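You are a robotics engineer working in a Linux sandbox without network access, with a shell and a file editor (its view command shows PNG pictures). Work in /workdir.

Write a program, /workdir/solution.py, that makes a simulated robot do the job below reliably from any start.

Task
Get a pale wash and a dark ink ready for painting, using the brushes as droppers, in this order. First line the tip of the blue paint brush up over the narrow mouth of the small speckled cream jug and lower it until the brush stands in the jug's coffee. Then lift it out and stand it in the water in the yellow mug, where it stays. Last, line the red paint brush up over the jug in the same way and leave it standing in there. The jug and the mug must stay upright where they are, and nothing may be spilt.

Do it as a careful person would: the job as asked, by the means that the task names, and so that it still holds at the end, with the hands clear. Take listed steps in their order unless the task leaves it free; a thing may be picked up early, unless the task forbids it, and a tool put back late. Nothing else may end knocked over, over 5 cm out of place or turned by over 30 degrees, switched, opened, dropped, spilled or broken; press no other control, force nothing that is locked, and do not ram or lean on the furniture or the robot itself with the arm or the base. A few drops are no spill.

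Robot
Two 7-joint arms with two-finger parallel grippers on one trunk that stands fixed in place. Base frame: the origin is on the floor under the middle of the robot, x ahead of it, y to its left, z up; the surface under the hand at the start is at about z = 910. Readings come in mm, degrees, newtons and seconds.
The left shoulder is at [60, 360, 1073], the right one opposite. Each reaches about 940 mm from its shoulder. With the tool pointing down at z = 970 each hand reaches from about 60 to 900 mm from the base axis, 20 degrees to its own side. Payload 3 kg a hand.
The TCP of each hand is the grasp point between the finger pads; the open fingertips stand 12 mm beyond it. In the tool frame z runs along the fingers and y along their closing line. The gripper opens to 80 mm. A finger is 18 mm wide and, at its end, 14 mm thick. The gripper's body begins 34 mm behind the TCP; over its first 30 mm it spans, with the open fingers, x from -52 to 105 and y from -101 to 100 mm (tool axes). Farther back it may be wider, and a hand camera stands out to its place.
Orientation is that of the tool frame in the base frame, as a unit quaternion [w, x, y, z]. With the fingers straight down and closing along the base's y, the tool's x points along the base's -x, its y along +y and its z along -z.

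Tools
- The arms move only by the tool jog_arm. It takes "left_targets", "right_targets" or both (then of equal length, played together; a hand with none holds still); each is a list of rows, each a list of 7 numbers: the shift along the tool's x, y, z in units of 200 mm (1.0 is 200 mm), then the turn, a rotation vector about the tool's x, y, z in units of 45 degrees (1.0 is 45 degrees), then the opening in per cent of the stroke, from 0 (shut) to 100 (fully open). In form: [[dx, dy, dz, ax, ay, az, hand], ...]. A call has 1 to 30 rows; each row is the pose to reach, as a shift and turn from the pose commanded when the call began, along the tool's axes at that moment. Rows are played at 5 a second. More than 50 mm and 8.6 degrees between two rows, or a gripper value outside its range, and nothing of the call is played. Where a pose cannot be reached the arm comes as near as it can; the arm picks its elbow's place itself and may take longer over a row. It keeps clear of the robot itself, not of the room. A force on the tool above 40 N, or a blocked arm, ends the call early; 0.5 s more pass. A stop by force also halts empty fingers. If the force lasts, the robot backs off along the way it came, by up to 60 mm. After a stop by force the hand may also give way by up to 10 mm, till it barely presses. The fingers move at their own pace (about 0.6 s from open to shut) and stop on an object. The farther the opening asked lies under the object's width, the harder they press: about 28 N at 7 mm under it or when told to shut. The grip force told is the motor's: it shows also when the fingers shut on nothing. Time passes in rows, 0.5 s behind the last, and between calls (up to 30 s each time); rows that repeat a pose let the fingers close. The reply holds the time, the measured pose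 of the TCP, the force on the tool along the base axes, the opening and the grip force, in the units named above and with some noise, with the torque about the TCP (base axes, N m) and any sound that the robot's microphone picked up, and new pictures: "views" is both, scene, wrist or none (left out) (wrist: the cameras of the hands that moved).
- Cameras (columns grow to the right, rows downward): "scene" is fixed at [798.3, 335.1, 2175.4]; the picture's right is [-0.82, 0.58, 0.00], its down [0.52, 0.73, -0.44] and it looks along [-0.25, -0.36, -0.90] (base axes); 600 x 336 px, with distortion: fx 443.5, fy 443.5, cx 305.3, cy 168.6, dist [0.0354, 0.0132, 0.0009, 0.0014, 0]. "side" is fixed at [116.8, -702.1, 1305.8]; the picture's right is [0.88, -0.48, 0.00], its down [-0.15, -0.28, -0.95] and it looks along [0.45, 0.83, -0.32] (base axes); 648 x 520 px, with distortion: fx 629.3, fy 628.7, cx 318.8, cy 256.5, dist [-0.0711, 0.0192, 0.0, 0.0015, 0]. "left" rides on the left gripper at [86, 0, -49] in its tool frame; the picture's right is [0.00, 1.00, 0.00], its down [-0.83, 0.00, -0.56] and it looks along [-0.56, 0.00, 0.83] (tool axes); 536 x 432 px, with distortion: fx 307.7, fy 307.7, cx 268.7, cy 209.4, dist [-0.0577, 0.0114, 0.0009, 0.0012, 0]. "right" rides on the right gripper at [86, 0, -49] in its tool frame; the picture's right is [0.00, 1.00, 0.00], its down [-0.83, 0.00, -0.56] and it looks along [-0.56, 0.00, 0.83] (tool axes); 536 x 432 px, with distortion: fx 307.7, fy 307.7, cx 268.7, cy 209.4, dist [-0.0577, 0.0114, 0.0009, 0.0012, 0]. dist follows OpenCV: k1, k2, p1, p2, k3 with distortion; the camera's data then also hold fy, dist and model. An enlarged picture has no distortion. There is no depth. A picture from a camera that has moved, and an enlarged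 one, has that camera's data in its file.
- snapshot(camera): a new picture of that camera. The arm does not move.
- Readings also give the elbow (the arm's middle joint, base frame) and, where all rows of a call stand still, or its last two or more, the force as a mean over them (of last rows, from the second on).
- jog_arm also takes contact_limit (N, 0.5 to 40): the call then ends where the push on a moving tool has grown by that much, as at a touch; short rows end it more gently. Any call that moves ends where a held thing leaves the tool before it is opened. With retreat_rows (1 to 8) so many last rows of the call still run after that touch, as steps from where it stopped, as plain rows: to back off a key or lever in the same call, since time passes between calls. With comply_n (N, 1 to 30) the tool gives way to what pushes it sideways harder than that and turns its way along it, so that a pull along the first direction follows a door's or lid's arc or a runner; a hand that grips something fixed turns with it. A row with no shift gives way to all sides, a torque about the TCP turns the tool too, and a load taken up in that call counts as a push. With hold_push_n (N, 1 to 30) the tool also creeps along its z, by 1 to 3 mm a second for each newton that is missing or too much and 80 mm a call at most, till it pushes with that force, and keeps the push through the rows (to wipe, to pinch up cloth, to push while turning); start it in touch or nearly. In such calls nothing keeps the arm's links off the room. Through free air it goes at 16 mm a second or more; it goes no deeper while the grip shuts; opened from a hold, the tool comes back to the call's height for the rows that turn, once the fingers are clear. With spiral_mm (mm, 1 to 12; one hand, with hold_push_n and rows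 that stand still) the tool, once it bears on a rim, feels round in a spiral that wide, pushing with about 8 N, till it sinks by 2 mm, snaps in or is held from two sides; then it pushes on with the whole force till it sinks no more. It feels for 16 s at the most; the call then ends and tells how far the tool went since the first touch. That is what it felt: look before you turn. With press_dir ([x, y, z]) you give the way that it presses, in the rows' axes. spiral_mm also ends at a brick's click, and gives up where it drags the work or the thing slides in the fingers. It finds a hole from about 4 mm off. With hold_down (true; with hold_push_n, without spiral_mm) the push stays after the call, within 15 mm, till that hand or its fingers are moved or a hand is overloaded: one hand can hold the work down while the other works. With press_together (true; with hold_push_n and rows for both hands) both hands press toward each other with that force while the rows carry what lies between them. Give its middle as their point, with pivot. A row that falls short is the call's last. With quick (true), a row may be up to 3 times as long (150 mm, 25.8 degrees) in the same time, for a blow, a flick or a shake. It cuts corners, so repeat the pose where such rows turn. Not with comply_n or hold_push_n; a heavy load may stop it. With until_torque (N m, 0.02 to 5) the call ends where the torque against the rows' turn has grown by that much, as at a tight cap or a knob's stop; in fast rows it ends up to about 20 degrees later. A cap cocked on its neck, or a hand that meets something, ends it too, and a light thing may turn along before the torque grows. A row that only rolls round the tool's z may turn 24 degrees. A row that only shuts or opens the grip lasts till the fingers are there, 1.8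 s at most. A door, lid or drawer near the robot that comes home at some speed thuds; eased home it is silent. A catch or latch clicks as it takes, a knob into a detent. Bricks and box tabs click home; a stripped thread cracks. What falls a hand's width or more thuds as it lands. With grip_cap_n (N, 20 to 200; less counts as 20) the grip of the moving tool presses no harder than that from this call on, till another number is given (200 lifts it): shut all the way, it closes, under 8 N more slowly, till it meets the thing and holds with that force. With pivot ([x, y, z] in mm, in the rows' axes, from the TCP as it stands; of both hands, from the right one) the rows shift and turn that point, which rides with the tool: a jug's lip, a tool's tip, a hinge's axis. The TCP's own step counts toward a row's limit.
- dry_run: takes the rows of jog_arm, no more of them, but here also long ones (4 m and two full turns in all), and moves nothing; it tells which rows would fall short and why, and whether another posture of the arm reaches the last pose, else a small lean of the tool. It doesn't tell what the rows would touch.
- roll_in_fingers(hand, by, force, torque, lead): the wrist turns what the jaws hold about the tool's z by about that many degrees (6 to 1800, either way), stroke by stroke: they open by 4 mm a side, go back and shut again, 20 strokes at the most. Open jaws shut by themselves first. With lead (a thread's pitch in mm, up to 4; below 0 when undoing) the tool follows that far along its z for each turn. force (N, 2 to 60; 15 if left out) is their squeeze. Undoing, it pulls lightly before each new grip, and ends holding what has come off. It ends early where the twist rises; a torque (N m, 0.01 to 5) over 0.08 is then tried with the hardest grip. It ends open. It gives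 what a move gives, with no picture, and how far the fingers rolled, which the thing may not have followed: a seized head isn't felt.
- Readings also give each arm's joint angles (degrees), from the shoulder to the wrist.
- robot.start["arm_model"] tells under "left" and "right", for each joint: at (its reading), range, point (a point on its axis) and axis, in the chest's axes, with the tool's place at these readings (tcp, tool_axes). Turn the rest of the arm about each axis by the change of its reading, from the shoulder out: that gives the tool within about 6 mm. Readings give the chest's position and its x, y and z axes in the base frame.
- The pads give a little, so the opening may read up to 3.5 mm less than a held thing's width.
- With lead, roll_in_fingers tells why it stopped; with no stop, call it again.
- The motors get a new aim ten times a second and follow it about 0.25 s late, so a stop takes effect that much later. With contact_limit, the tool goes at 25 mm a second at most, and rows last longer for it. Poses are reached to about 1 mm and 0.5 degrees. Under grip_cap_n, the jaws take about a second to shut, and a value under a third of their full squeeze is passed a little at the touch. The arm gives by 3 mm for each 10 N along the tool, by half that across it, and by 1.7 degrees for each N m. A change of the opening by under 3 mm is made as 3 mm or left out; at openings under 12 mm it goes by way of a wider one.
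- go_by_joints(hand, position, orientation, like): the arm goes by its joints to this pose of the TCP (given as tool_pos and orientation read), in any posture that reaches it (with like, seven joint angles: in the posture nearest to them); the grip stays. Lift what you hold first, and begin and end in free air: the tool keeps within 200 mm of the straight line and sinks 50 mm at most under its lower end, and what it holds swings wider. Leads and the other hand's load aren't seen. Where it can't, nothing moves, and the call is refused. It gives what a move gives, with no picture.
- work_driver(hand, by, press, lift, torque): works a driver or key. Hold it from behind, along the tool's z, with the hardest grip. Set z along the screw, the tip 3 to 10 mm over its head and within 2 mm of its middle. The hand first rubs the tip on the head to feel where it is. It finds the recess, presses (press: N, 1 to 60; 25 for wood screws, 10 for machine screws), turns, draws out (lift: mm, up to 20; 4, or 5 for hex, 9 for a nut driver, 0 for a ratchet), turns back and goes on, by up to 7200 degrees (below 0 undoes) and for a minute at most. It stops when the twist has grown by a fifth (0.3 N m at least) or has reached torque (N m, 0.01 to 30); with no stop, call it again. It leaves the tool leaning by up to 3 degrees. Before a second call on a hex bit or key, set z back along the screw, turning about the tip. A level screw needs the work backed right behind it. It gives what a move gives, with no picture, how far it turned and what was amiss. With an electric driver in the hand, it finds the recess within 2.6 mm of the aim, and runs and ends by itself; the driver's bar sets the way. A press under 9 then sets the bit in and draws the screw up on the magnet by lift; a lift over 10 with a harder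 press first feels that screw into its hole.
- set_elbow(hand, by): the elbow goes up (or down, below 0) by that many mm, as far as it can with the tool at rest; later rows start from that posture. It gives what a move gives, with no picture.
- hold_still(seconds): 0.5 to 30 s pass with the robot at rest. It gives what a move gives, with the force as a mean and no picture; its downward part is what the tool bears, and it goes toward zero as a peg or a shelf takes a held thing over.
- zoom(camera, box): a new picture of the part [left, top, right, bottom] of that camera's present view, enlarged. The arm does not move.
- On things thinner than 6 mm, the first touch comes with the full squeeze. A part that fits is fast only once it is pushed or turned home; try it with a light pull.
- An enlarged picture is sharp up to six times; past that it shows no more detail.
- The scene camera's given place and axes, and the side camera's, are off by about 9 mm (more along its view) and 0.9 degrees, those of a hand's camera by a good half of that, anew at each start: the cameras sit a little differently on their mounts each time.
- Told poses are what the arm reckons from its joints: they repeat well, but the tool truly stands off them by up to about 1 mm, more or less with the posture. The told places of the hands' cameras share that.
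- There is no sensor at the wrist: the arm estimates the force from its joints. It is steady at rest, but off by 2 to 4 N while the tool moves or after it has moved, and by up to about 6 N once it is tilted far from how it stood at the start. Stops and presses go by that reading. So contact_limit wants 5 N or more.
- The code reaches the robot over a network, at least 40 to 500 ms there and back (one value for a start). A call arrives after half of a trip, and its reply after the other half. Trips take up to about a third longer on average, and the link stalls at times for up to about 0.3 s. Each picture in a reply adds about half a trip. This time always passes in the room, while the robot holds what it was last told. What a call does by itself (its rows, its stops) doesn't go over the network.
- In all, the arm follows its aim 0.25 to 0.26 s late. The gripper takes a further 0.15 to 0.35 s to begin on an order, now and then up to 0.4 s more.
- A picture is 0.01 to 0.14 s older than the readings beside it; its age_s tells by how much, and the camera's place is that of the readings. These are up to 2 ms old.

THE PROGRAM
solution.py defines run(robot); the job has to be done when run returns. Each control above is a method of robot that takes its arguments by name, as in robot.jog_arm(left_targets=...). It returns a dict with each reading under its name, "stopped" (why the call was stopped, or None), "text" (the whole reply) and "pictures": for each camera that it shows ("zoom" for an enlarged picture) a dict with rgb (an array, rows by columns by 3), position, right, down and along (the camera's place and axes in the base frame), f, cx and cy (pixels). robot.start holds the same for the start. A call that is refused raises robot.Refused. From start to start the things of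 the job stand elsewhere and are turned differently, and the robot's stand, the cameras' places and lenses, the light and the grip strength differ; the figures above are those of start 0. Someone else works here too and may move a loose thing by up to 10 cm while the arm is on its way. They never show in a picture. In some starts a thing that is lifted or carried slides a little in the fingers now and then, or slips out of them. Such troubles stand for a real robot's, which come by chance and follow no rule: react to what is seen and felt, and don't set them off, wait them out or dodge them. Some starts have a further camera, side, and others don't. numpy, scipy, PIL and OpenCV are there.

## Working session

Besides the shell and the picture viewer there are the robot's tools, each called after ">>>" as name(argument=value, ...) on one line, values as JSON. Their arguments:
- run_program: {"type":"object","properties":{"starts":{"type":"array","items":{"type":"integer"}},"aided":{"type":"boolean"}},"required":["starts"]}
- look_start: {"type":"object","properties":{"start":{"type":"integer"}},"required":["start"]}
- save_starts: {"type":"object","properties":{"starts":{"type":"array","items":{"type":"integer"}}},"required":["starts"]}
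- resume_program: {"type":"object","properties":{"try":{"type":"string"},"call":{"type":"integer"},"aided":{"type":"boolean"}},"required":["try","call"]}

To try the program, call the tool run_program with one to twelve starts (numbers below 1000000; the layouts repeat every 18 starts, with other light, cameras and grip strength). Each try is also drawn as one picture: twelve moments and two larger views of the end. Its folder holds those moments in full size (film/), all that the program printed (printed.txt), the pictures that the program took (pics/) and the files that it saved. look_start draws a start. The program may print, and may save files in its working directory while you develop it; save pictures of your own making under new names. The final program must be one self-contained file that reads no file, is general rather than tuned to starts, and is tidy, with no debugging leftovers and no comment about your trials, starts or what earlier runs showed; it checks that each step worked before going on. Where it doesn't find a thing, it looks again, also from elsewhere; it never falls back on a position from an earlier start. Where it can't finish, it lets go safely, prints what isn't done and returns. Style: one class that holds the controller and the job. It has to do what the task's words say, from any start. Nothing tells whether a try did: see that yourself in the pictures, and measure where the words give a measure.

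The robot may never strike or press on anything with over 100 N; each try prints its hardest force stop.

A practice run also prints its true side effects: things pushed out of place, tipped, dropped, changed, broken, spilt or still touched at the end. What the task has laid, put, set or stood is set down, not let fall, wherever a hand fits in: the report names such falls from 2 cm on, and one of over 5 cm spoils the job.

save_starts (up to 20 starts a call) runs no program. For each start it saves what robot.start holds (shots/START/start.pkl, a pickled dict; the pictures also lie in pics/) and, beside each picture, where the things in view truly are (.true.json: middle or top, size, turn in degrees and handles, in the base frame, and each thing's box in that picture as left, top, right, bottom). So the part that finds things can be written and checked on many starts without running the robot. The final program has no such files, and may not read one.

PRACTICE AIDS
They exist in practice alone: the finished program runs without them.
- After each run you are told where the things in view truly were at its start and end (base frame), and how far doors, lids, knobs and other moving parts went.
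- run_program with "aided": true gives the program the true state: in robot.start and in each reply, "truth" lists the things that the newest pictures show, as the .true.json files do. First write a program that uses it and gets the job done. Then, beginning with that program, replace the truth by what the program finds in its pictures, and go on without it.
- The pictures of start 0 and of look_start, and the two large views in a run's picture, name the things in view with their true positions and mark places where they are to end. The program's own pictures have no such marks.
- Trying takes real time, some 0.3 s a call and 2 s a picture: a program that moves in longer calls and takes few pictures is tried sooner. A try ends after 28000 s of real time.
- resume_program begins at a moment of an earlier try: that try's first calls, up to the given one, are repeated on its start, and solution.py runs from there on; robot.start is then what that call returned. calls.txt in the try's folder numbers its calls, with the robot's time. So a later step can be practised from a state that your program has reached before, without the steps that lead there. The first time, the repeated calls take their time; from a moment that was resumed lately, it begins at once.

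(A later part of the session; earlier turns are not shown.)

View /tmp/b.png

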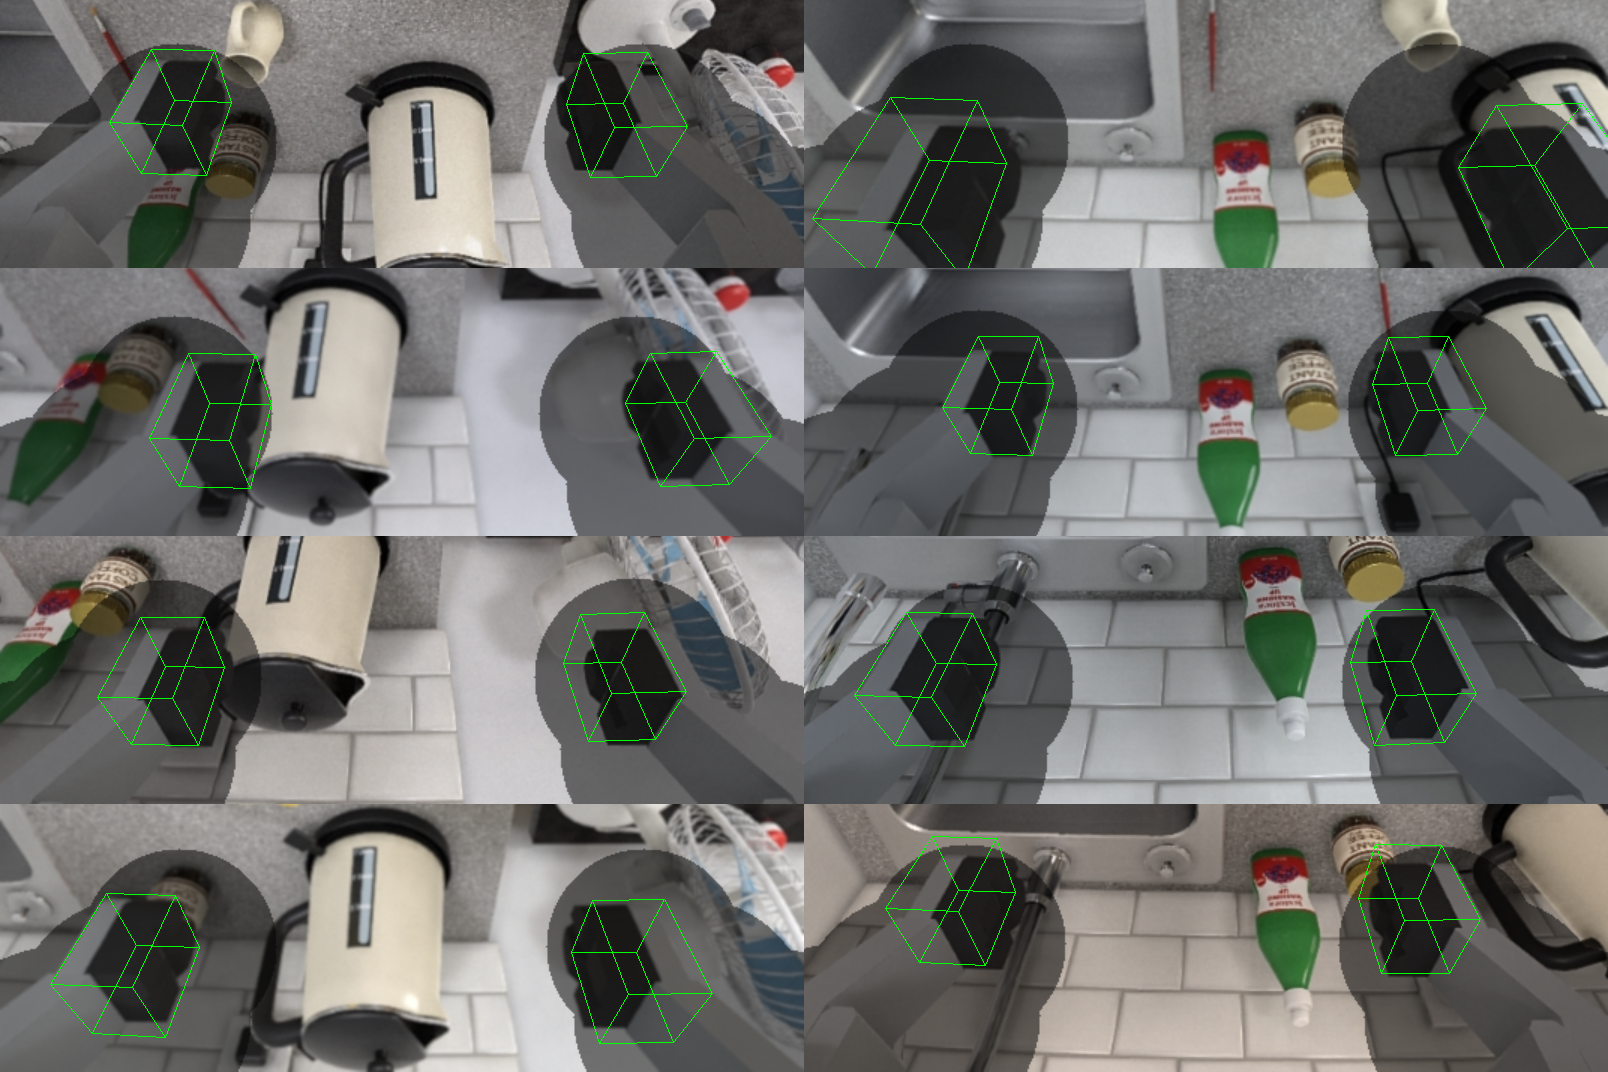

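View /tmp/a.png

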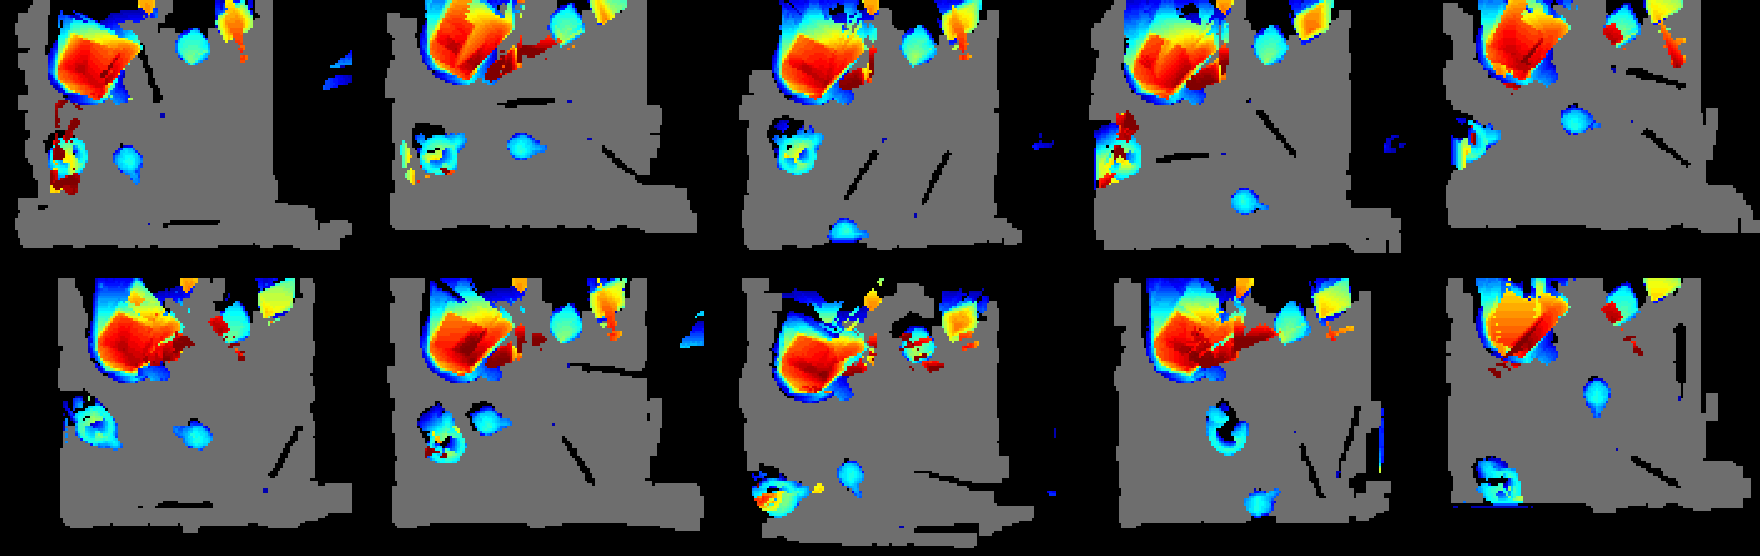

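```bash
cd /workdir/dev && cat p0_head.py p1_motion.py
```

```text
"""Dips the blue brush in the jug, stands it in the mug, and stands the red brush in the jug.

Each of the three steps is the same: find the brush, take it, line its tip up over the
vessel while the other hand's camera watches, lower it to the bottom, ease it against the
rim, let go, and look that it stands. Lengths are in mm, angles in degrees, all in the base frame.
"""
import itertools
from types import SimpleNamespace as Record

import cv2
import numpy as np
from scipy import ndimage, optimize
from scipy.spatial.transform import Rotation

UP = np.array([0.0, 0.0, 1.0])
OTHER = {"left": "right", "right": "left"}

# The arm, stretched straight up: shoulder to elbow, elbow to wrist, wrist to TCP.
UPPER_ARM = np.array([82.5, 0.0, 316.0])
FOREARM = np.array([-82.5, 0.0, 384.0])
HAND = np.array([-88.0, 0.0, 207.0])
JOINT_SIGNS = {"left": np.array([-1, 1, -1, 1, -1, 1, -1]), "right": np.ones(7)}
JOINT_WEIGHTS = np.array([1.0, 1.0, 1.0, 1.0, 0.7, 0.7, 0.4])
CAMERA_PLACE = np.array([86.0, 0.0, -49.0])
CAMERA_AXES = np.array([[0.0, 1.0, 0.0], [-0.8262, 0.0, -0.5634], [-0.5634, 0.0, 0.8262]]).T
FINGERTIP = 12.0
FINGER_HALF_WIDTH = 9.0
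STROKE = 80.0

# Balls (x, y, z, radius) that cover the arm's links, each in its link's frame.
UPPER_ARM_BALLS = [(0, 0, 0, 125), (0, 0, 130, 75), (0, 0, 215, 70), (40, 0, 285, 75)]
FOREARM_BALLS = [(0, -50, 0, 68), (0, 50, 0, 68), (-55, 0, 55, 72), (-82, 0, 130, 65), (-82, 0, 200, 72),
                 (-82, 0, 260, 95), (-82, 0, 320, 105)]
WRIST_BALLS = [(0, 0, 0, 62), (0, -72, 0, 58), (0, 72, 0, 58), (-45, 0, 0, 56), (-88, 0, -48, 56),
               (-88, 0, -5, 54), (-88, 0, 35, 52)]
HAND_BALLS = ([(0, y, z, 24) for y in range(-80, 81, 16) for z in (-54, -67, -82)]
              + [(-38, y, z, 15) for y in (-12, 12) for z in (-54, -72)]
              + [(88, 0, -56, 23), (62, 0, -74, 12), (42, 0, -86, 12), (0, 0, -125, 50)]
              + [(x, y, -122, 28) for x in (-16, 16) for y in (-66, -44, 44, 66)])
# One finger, from its pad outward.
FINGER_BALLS = [(0, 7, 2, 11), (0, 10, -12, 12), (0, 14, -26, 15)]

COUNTER_Z = 910.0
# The part of the room that is mapped, and boxes (low corner, high corner) that the arms
# stay out of: the walls, the robot's mast, and both ends of the work top.
MAP_LOW, MAP_HIGH = np.array([380.0, -440.0]), np.array([1040.0, 400.0])
MAP_CELL, MAP_HEIGHT = 6.0, 270.0
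KEEP_OUT = np.array([[(1000, -2000, 0), (2000, 2000, 3000)], [(-2000, -2000, 0), (2000, -790, 3000)],
                     [(-2000, -60, 0), (40, 60, 3000)], [(690, -2000, 0), (2000, -450, 1225)],
                     [(660, 360, 0), (2000, 2000, 1170)], [(-2000, -2000, 0), (2000, 2000, 800)]], float)

# A brush, measured from its tip: where its coloured handle begins, and where it ends.
BRUSH_NECK, BRUSH_LENGTH, BRUSH_RADIUS = 42.0, 185.0, 3.5
# A vessel: colour, outer profile (height, radius), free radius and height of the narrowest
# place inside, height of its floor, and how far its handle stands out from its axis.
VESSELS = {
    "jug": Record(colour="cream", bore=21.0, bore_height=66.0, floor=5.0, reach=64.0,
                  profile=np.array([(0, 20), (10, 25), (22, 29), (32, 30), (45, 28), (58, 24), (68, 23.5), (80, 26.0)])),
    "mug": Record(colour="yellow", bore=35.0, bore_height=95.0, floor=6.0, reach=79.0,
                  profile=np.array([(0, 37), (5, 39), (20, 39), (35, 39), (50, 39), (65, 39), (80, 39), (95, 39.0)])),
}
STEPS = [("blue", "jug"), ("blue", "mug"), ("red", "jug")]


class BrushJob:
    """The controller of both arms and their cameras, and the job done with them."""

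    def __init__(self, robot):
        self.robot = robot
        self.readings = dict(robot.start)
        self.random = np.random.default_rng(0)
        model = robot.start["arm_model"]
        chest = np.array(robot.start["chest position"])
        self.shoulder = {side: chest + model[side]["point"][0] for side in OTHER}
        self.limits = {side: np.array(model[side]["range"]).T for side in OTHER}
        self.home = {side: self.joints(side) for side in OTHER}
        self.opening = {side: STROKE for side in OTHER}
        self.mount_error = {side: np.zeros(6) for side in OTHER}
        self.cells = self.lattice(MAP_LOW, MAP_HIGH, MAP_CELL)
        self.clutter = np.full(self.cells.shape[:2], MAP_HEIGHT - 20.0)
        self.bare = np.zeros(self.cells.shape[:2], bool)
        self.vessels = {}
        self.brushes = {}
        self.held = None
        self.field = None
        self.update_field()

    # ---------------------------------------------------------------- geometry

    @staticmethod
    def unit(vector):
        vector = np.asarray(vector, float)
        return vector / np.linalg.norm(vector, axis=-1, keepdims=True)

    @staticmethod
    def heading(degrees):
        """Level unit vectors at these angles from the base's x."""
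        angle = np.radians(degrees)
        return np.stack([np.cos(angle), np.sin(angle), 0 * angle], -1)

    @staticmethod
    def turn(axis, radians):
        """Rotation matrices about the y (1) or z (2) axis."""
        cos, sin = np.cos(radians), np.sin(radians)
        matrix = np.zeros(np.shape(radians) + (3, 3))
        first, second = (axis + 1) % 3, (axis + 2) % 3
        matrix[..., axis, axis] = 1
        matrix[..., first, first] = matrix[..., second, second] = cos
        matrix[..., second, first], matrix[..., first, second] = sin, -sin
        return matrix

    @staticmethod
    def apply(matrix, vector):
        return (matrix @ np.asarray(vector, float)[..., None])[..., 0]

    @classmethod
    def frame(cls, z, x):
        """Axes with this z, and with x as near to the given one as can be."""
        z = cls.unit(z)
        y = cls.unit(np.cross(z, x))
        return np.stack(np.broadcast_arrays(np.cross(y, z), y, z), -1)

    @staticmethod
    def lattice(low, high, step):
        """A grid of points in the plane, indexed by the first and then the second coordinate."""
        ticks = [np.arange(a, b + step / 2, step) for a, b in zip(low, high)]
        return np.stack(np.meshgrid(*ticks, indexing="ij"), -1)

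    @staticmethod
    def at_height(points, z):
        return np.concatenate([points[..., :2], np.broadcast_to(z, points.shape[:-1])[..., None]], -1)

    @staticmethod
    def between(start, end, share):
        """The pose this share of the way from one pose to another."""
        twist = Rotation.from_matrix(start[1].T @ end[1]).as_rotvec()
        return (start[0] + share * (end[0] - start[0]),
                start[1] @ Rotation.from_rotvec(share * twist).as_matrix())

    @staticmethod
    def apart(first, second):
        """The distance and the angle between two poses."""
        return (np.linalg.norm(first[0] - second[0]),
                np.degrees(Rotation.from_matrix(first[1].T @ second[1]).magnitude()))

    # -------------------------------------------------------------- kinematics

    def joints(self, side):
        return np.array(self.readings[side + "_joint angles"], float)

    def pose(self, side):
        w, x, y, z = self.readings[side + "_orientation"]
        return np.array(self.readings[side + "_tool_pos"], float), Rotation.from_quat([x, y, z, w]).as_matrix()

    def links(self, side, joints):
        """The poses of upper arm, forearm, wrist and tool."""
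        angle = np.moveaxis(np.radians(joints) * JOINT_SIGNS[side], -1, 0)
        upper = self.turn(2, angle[0]) @ self.turn(1, angle[1]) @ self.turn(2, angle[2])
        fore = upper @ self.turn(1, angle[3])
        wrist = fore @ self.turn(2, angle[4]) @ self.turn(1, angle[5])
        elbow_at = self.shoulder[side] + upper @ UPPER_ARM
        wrist_at = elbow_at + fore @ FOREARM
        return [(self.shoulder[side] + 0 * elbow_at, upper), (elbow_at, fore), (wrist_at, wrist),
                (wrist_at + wrist @ HAND, wrist @ self.turn(2, angle[6]))]

    def postures(self, side, places, axes, step=8.0):
        """All postures for these tool poses, sampled along the last joint, and the pose of each."""
        low, high = self.limits[side]
        last = np.radians(np.arange(low[6] + step / 2, high[6], step)) * JOINT_SIGNS[side][6]
        index = np.repeat(np.arange(len(places)), len(last))
        last = np.tile(last, len(places))
        wrist = axes[index] @ self.turn(2, -last)
        span = places[index] - wrist @ HAND - self.shoulder[side]
        first, second = np.linalg.norm(UPPER_ARM), np.linalg.norm(FOREARM)
        straight = np.arctan2(UPPER_ARM[0], UPPER_ARM[2]) - np.arctan2(FOREARM[0], FOREARM[2])
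        with np.errstate(invalid="ignore"):
            bend = straight + np.arccos(((span ** 2).sum(-1) - first ** 2 - second ** 2) / (2 * first * second))
            in_fore = self.turn(1, -bend) @ UPPER_ARM + FOREARM
            in_wrist = np.einsum("nij,ni->nj", wrist, span)
            roll = np.arcsin(-in_wrist[:, 1] / in_fore[:, 0])
        index, last, wrist, bend, in_fore, in_wrist, roll = (
            array[np.isfinite(roll)] for array in (index, last, wrist, bend, in_fore, in_wrist, roll))
        found = []
        for twist in (roll, np.pi - roll):
            pitch = (np.arctan2(in_fore[:, 0] * np.cos(twist), in_fore[:, 2])
                     - np.arctan2(in_wrist[:, 0], in_wrist[:, 2]))
            upper = wrist @ self.turn(1, -pitch) @ self.turn(2, -twist) @ self.turn(1, -bend)
            for sign in (1, -1):
                found.append(np.stack([np.arctan2(sign * upper[:, 1, 2], sign * upper[:, 0, 2]),
                                       sign * np.arccos(np.clip(upper[:, 2, 2], -1, 1)),
                                       np.arctan2(sign * upper[:, 2, 1], -sign * upper[:, 2, 0]),
                                       bend, twist, pitch, last], -1))
        middle = (low + high) / 2
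        joints = (np.degrees(np.concatenate(found)) * JOINT_SIGNS[side] - middle + 180) % 360 - 180 + middle
        usable = self.slack(side, joints) > 3
        return joints[usable], np.tile(index, 4)[usable]

    def slack(self, side, joints):
        """How far the nearest joint is from its end, from a straight elbow or from a folded wrist."""
        low, high = self.limits[side]
        room = np.minimum(joints - low, high - joints).min(-1)
        return np.minimum.reduce([room, joints[..., 3] - 36, 165 - joints[..., 3], 160 - joints[..., 5]])

    def strain(self, side, joints):
        """A cost for postures that are near their limits, far from the usual one or low in the elbow."""
        elbow = self.links(side, joints)[1][0] - self.shoulder[side]
        return (np.maximum(0, 25 - self.slack(side, joints)) ** 2 / 150
                + np.linalg.norm((joints - self.home[side]) * JOINT_WEIGHTS, axis=-1) / 100
                + np.maximum(0, 120 - elbow[..., 2]) / 100)

    def follow(self, side, joints, poses):
        """The postures passed on straight lines through these poses, or None if the arm can't."""
        path = [joints]
        for goal in poses:
            start = self.links(side, joints)[3]
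            distance, angle = self.apart(start, goal)
            count = int(max(distance / 20, angle / 5)) + 1
            for share in np.arange(1, count + 1) / count:
                place, axes = self.between(start, goal, share)
                for _ in range(3):
                    places, frames = self.links(side, joints + np.vstack([np.zeros(7), 0.1 * np.eye(7)]))[3]
                    error = np.c_[place - places, 300 * Rotation.from_matrix(axes @ frames.swapaxes(1, 2)).as_rotvec()]
                    jacobian = (error[0] - error[1:]).T / 0.1
                    joints = joints + jacobian.T @ np.linalg.solve(jacobian @ jacobian.T + 0.01 * np.eye(6), error[0])
                if np.linalg.norm(error[0]) > 1.5 or np.abs(joints - path[-1]).max() > 20 or self.slack(side, joints) < 1:
                    return None
                path.append(joints)

    # --------------------------------------------------------------- clearance

    @staticmethod
    def placed(balls, place, axes):
        """Balls given in a frame, moved to the base frame."""
        balls = np.asarray(balls, float)
        centres = balls[:, :3] @ np.swapaxes(axes, -1, -2) + place[..., None, :]
        return np.concatenate([centres, np.broadcast_to(balls[:, 3:], centres.shape[:-1] + (1,))], -1)

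    @staticmethod
    def finger_balls(opening):
        return [(x, sign * (y + opening / 2), z, radius) for x, y, z, radius in FINGER_BALLS for sign in (1, -1)]

    @staticmethod
    def brush_points(brush, start=0.0, count=16):
        return brush.tip + np.linspace(start, BRUSH_LENGTH, count)[:, None] * brush.axis

    def balls(self, side, joints, opening=None, with_brush=False):
        """Balls that cover an arm in these postures."""
        tool = HAND_BALLS + self.finger_balls(self.opening[side] if opening is None else opening)
        if with_brush and self.held and self.held.side == side:
            tool = tool + [(*point, 6) for point in self.brush_points(self.held)]
        parts = (UPPER_ARM_BALLS, FOREARM_BALLS, WRIST_BALLS, tool)
        return np.concatenate([self.placed(part, *link) for part, link in zip(parts, self.links(side, joints))], -2)

    def update_field(self, without=None):
        """Works out the distance from each place over the counter to the nearest thing on it."""
        heights = self.clutter.copy()

        def raise_post(centre, radius, top):
            near = np.linalg.norm(self.cells - centre[:2], axis=-1) <= radius
            heights[near] = np.maximum(heights[near], top)

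        for name, vessel in self.vessels.items():
            shape = VESSELS[name]
            raise_post(vessel.centre, shape.reach if vessel.moved else shape.profile[:, 1].max(), shape.profile[-1, 0])
        for colour, brush in self.brushes.items():
            if colour != without:
                for point in self.brush_points(brush, count=40):
                    raise_post(point, 6.0, point[2] + BRUSH_RADIUS - COUNTER_Z)
        levels = np.arange(0, MAP_HEIGHT + 150, MAP_CELL)
        free = (levels >= heights[..., None] + MAP_CELL / 2) | (heights[..., None] <= 0)
        self.field = ndimage.distance_transform_edt(free, sampling=MAP_CELL).astype(np.float32) - MAP_CELL / 3

    def room_gap(self, balls):
        """The least gap between these balls and the things on the counter or the bounds of the room."""
        centres, radii = balls[..., :3], balls[..., 3]
        index = (centres - [*MAP_LOW, COUNTER_Z]) / MAP_CELL
        inside = np.clip(index, 0, np.array(self.field.shape) - 1)
        gap = ndimage.map_coordinates(self.field, inside.reshape(-1, 3).T, order=1).reshape(radii.shape)
        gap = np.hypot(np.maximum(gap, 0), np.linalg.norm(index - inside, axis=-1) * MAP_CELL)
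        for low, high in KEEP_OUT:
            gap = np.minimum(gap, np.linalg.norm(centres - np.clip(centres, low, high), axis=-1))
        return (gap - radii).min(-1)

    def counter_gap(self, balls):
        before = np.maximum(MAP_LOW[0] - balls[..., 0], 0)
        return (np.hypot(before, np.maximum(balls[..., 2] - COUNTER_Z, 0)) - balls[..., 3]).min(-1)

    def self_gap(self, side, balls):
        """The gap between an arm's wrist and hand and the column that it stands on."""
        balls = balls[..., len(UPPER_ARM_BALLS) + len(FOREARM_BALLS):, :]
        offset = balls[..., :3] - self.shoulder[side]
        offset[..., 2] = np.maximum(offset[..., 2] - 100, 0)
        return (np.linalg.norm(offset, axis=-1) - balls[..., 3]).min(-1) - 130

    @staticmethod
    def ball_gap(balls, others):
        """The least gap between these balls and one set of others."""
        centres = balls[..., :3]
        squares = (centres ** 2).sum(-1)[..., None] + (others[:, :3] ** 2).sum(-1) - 2 * centres @ others[:, :3].T
        return (np.sqrt(np.maximum(squares, 0)) - others[:, 3] - balls[..., 3:]).min((-1, -2))

    def free_gap(self, side, joints):
        """The least gap all round an arm that moves through the air, with what it holds."""
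        balls = self.balls(side, joints, with_brush=True)
        other = self.balls(OTHER[side], self.joints(OTHER[side]), with_brush=True)
        return np.minimum.reduce([self.room_gap(balls), self.counter_gap(balls), self.self_gap(side, balls),
                                  self.ball_gap(balls, other) - 10])

    # ------------------------------------------------------------------ motion

    def call(self, control, **arguments):
        reply = getattr(self.robot, control)(**arguments)
        self.readings.update(reply)
        return reply

    def slide(self, side, poses, speed=100.0, contact_limit=None):
        """Moves the tool on straight lines through these poses. Tells whether it got there."""
        origin = start = self.pose(side)
        rows = []
        for goal in poses:
            distance, angle = self.apart(start, goal)
            count = min(int(max(distance, 4 * angle) / (speed / 5)) + 1, 30 // len(poses))
            for share in np.arange(1, count + 1) / count:
                place, axes = self.between(start, goal, share)
                twist = Rotation.from_matrix(origin[1].T @ axes).as_rotvec(degrees=True)
                rows.append([*(origin[1].T @ (place - origin[0]) / 200).tolist(), *(twist / 45).tolist(),
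                             100 * self.opening[side] / STROKE])
            start = goal
        options = {"contact_limit": contact_limit} if contact_limit else {}
        reply = self.call("jog_arm", **{side + "_targets": rows}, views="none", **options)
        distance, angle = self.apart(self.pose(side), poses[-1])
        return not reply["stopped"] and distance < 4 and angle < 3

    def grip(self, side, opening):
        """Opens or shuts the fingers, and gives the width at which they came to rest."""
        self.opening[side] = opening
        row = [0.0] * 6 + [100 * opening / STROKE]
        self.call("jog_arm", **{side + "_targets": [row] * 4}, views="none")
        return self.readings[side + "_gripper_width"]

    def route(self, side, goal):
        """Postures that lead from the present one to this one through free air, or None."""
        start = self.joints(side)
        ends = self.free_gap(side, np.array([start, goal]))

        def passable(stops):
            legs = [np.linspace(a, b, int(np.abs(b - a).max() / 3) + 2) for a, b in zip(stops, stops[1:])]
            path = np.concatenate(legs)
            places = self.links(side, path)[3][0]
            from_ends = np.linalg.norm(places[:, None] - places[[0, -1]], axis=-1)
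            wanted = np.minimum(25, (ends - 3 + 0.15 * from_ends).min(1))
            return (self.free_gap(side, path) >= wanted).all()

        def raised(joints, height):
            place, axes = self.links(side, joints)[3]
            path = self.follow(side, joints, [(place + height * UP, axes)])
            return joints if path is None else path[-1]

        def candidates():
            yield []
            for first, second in ((80, 0), (0, 80), (80, 80), (160, 80), (80, 160), (160, 160)):
                yield [raised(joints, height) for joints, height in ((start, first), (goal, second)) if height]
            above = [raised(start, 100), raised(goal, 100)]
            for spread in np.linspace(10, 55, 240):
                middle = (above[0] + above[1]) / 2
                middle += self.random.uniform(0, 0.7) * (self.home[side] - middle) + self.random.normal(0, spread, 7)
                if self.slack(side, middle) > 5:
                    yield [middle]
                    yield [above[0], middle, above[1]]

        return next((stops + [goal] for stops in candidates() if passable([start, *stops, goal])), None)

    def travel(self, side, goal):
        """Takes an arm to a posture through free air. Tells whether it got there."""
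        stops = self.route(side, goal)
        if stops is None:
            return False
        for stop in stops:
            start = self.joints(side)
            for count in range(1, 6):
                places = self.links(side, np.linspace(start, stop, 2 * count + 1))[3][0]
                if np.linalg.norm(places[1::2] - (places[:-1:2] + places[2::2]) / 2, axis=-1).max() < 45:
                    break
            for joints in np.linspace(start, stop, count + 1)[1:]:
                if np.abs(joints - self.joints(side)).max() < 0.5:
                    continue
                place, axes = self.links(side, joints)[3]
                try:
                    reply = self.call("go_by_joints", hand=side, position=place.tolist(), like=joints.tolist(),
                                      orientation=np.roll(Rotation.from_matrix(axes).as_quat(), 1).tolist())
                except self.robot.Refused:
                    return False
                if reply["stopped"]:
                    return False
        return True

    def ranked(self, side, places, axes, costs, least_gap, opening=None):
        """Yields (pose index, posture, cost) for postures that keep clear of the room, cheapest first."""
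        joints, index = self.postures(side, places, axes)
        total = (costs[index] + self.strain(side, joints)
                 + np.linalg.norm((joints - self.joints(side)) * JOINT_WEIGHTS, axis=-1) / 200)
        order = np.argsort(total)[:4000]
        for batch in np.array_split(order, len(order) // 200 + 1):
            balls = self.balls(side, joints[batch], opening)
            clear = np.minimum(self.room_gap(balls), self.self_gap(side, balls)) >= least_gap
            clear &= self.counter_gap(balls[:, :-2 * len(FINGER_BALLS)]) >= min(least_gap, 6)
            for choice in batch[clear]:
                yield index[choice], joints[choice], total[choice]

    def aim(self, side, places, target, costs, keep_from=()):
        """Takes a hand's camera to the best of these places and points it at the target."""
        rolls = self.heading(np.arange(0, 360, 30))
        along = np.repeat(self.unit(target - places), len(rolls), 0)
        axes = self.frame(along, np.tile(rolls, (len(places), 1))) @ CAMERA_AXES.T
        tool_places = np.repeat(places, len(rolls), 0) - axes @ CAMERA_PLACE
        other = OTHER[side]
        others = self.balls(other, np.array([self.joints(other), *keep_from]), with_brush=True).reshape(-1, 4)
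        tries = 0
        for _, joints, _ in self.ranked(side, tool_places, axes, np.repeat(costs, len(rolls)), 30):
            balls = self.balls(side, joints)
            if self.counter_gap(balls) > 110 and self.ball_gap(balls, others) > 45:
                if self.travel(side, joints):
                    return True
                tries += 1
                if tries == 3:
                    break
        return False
```

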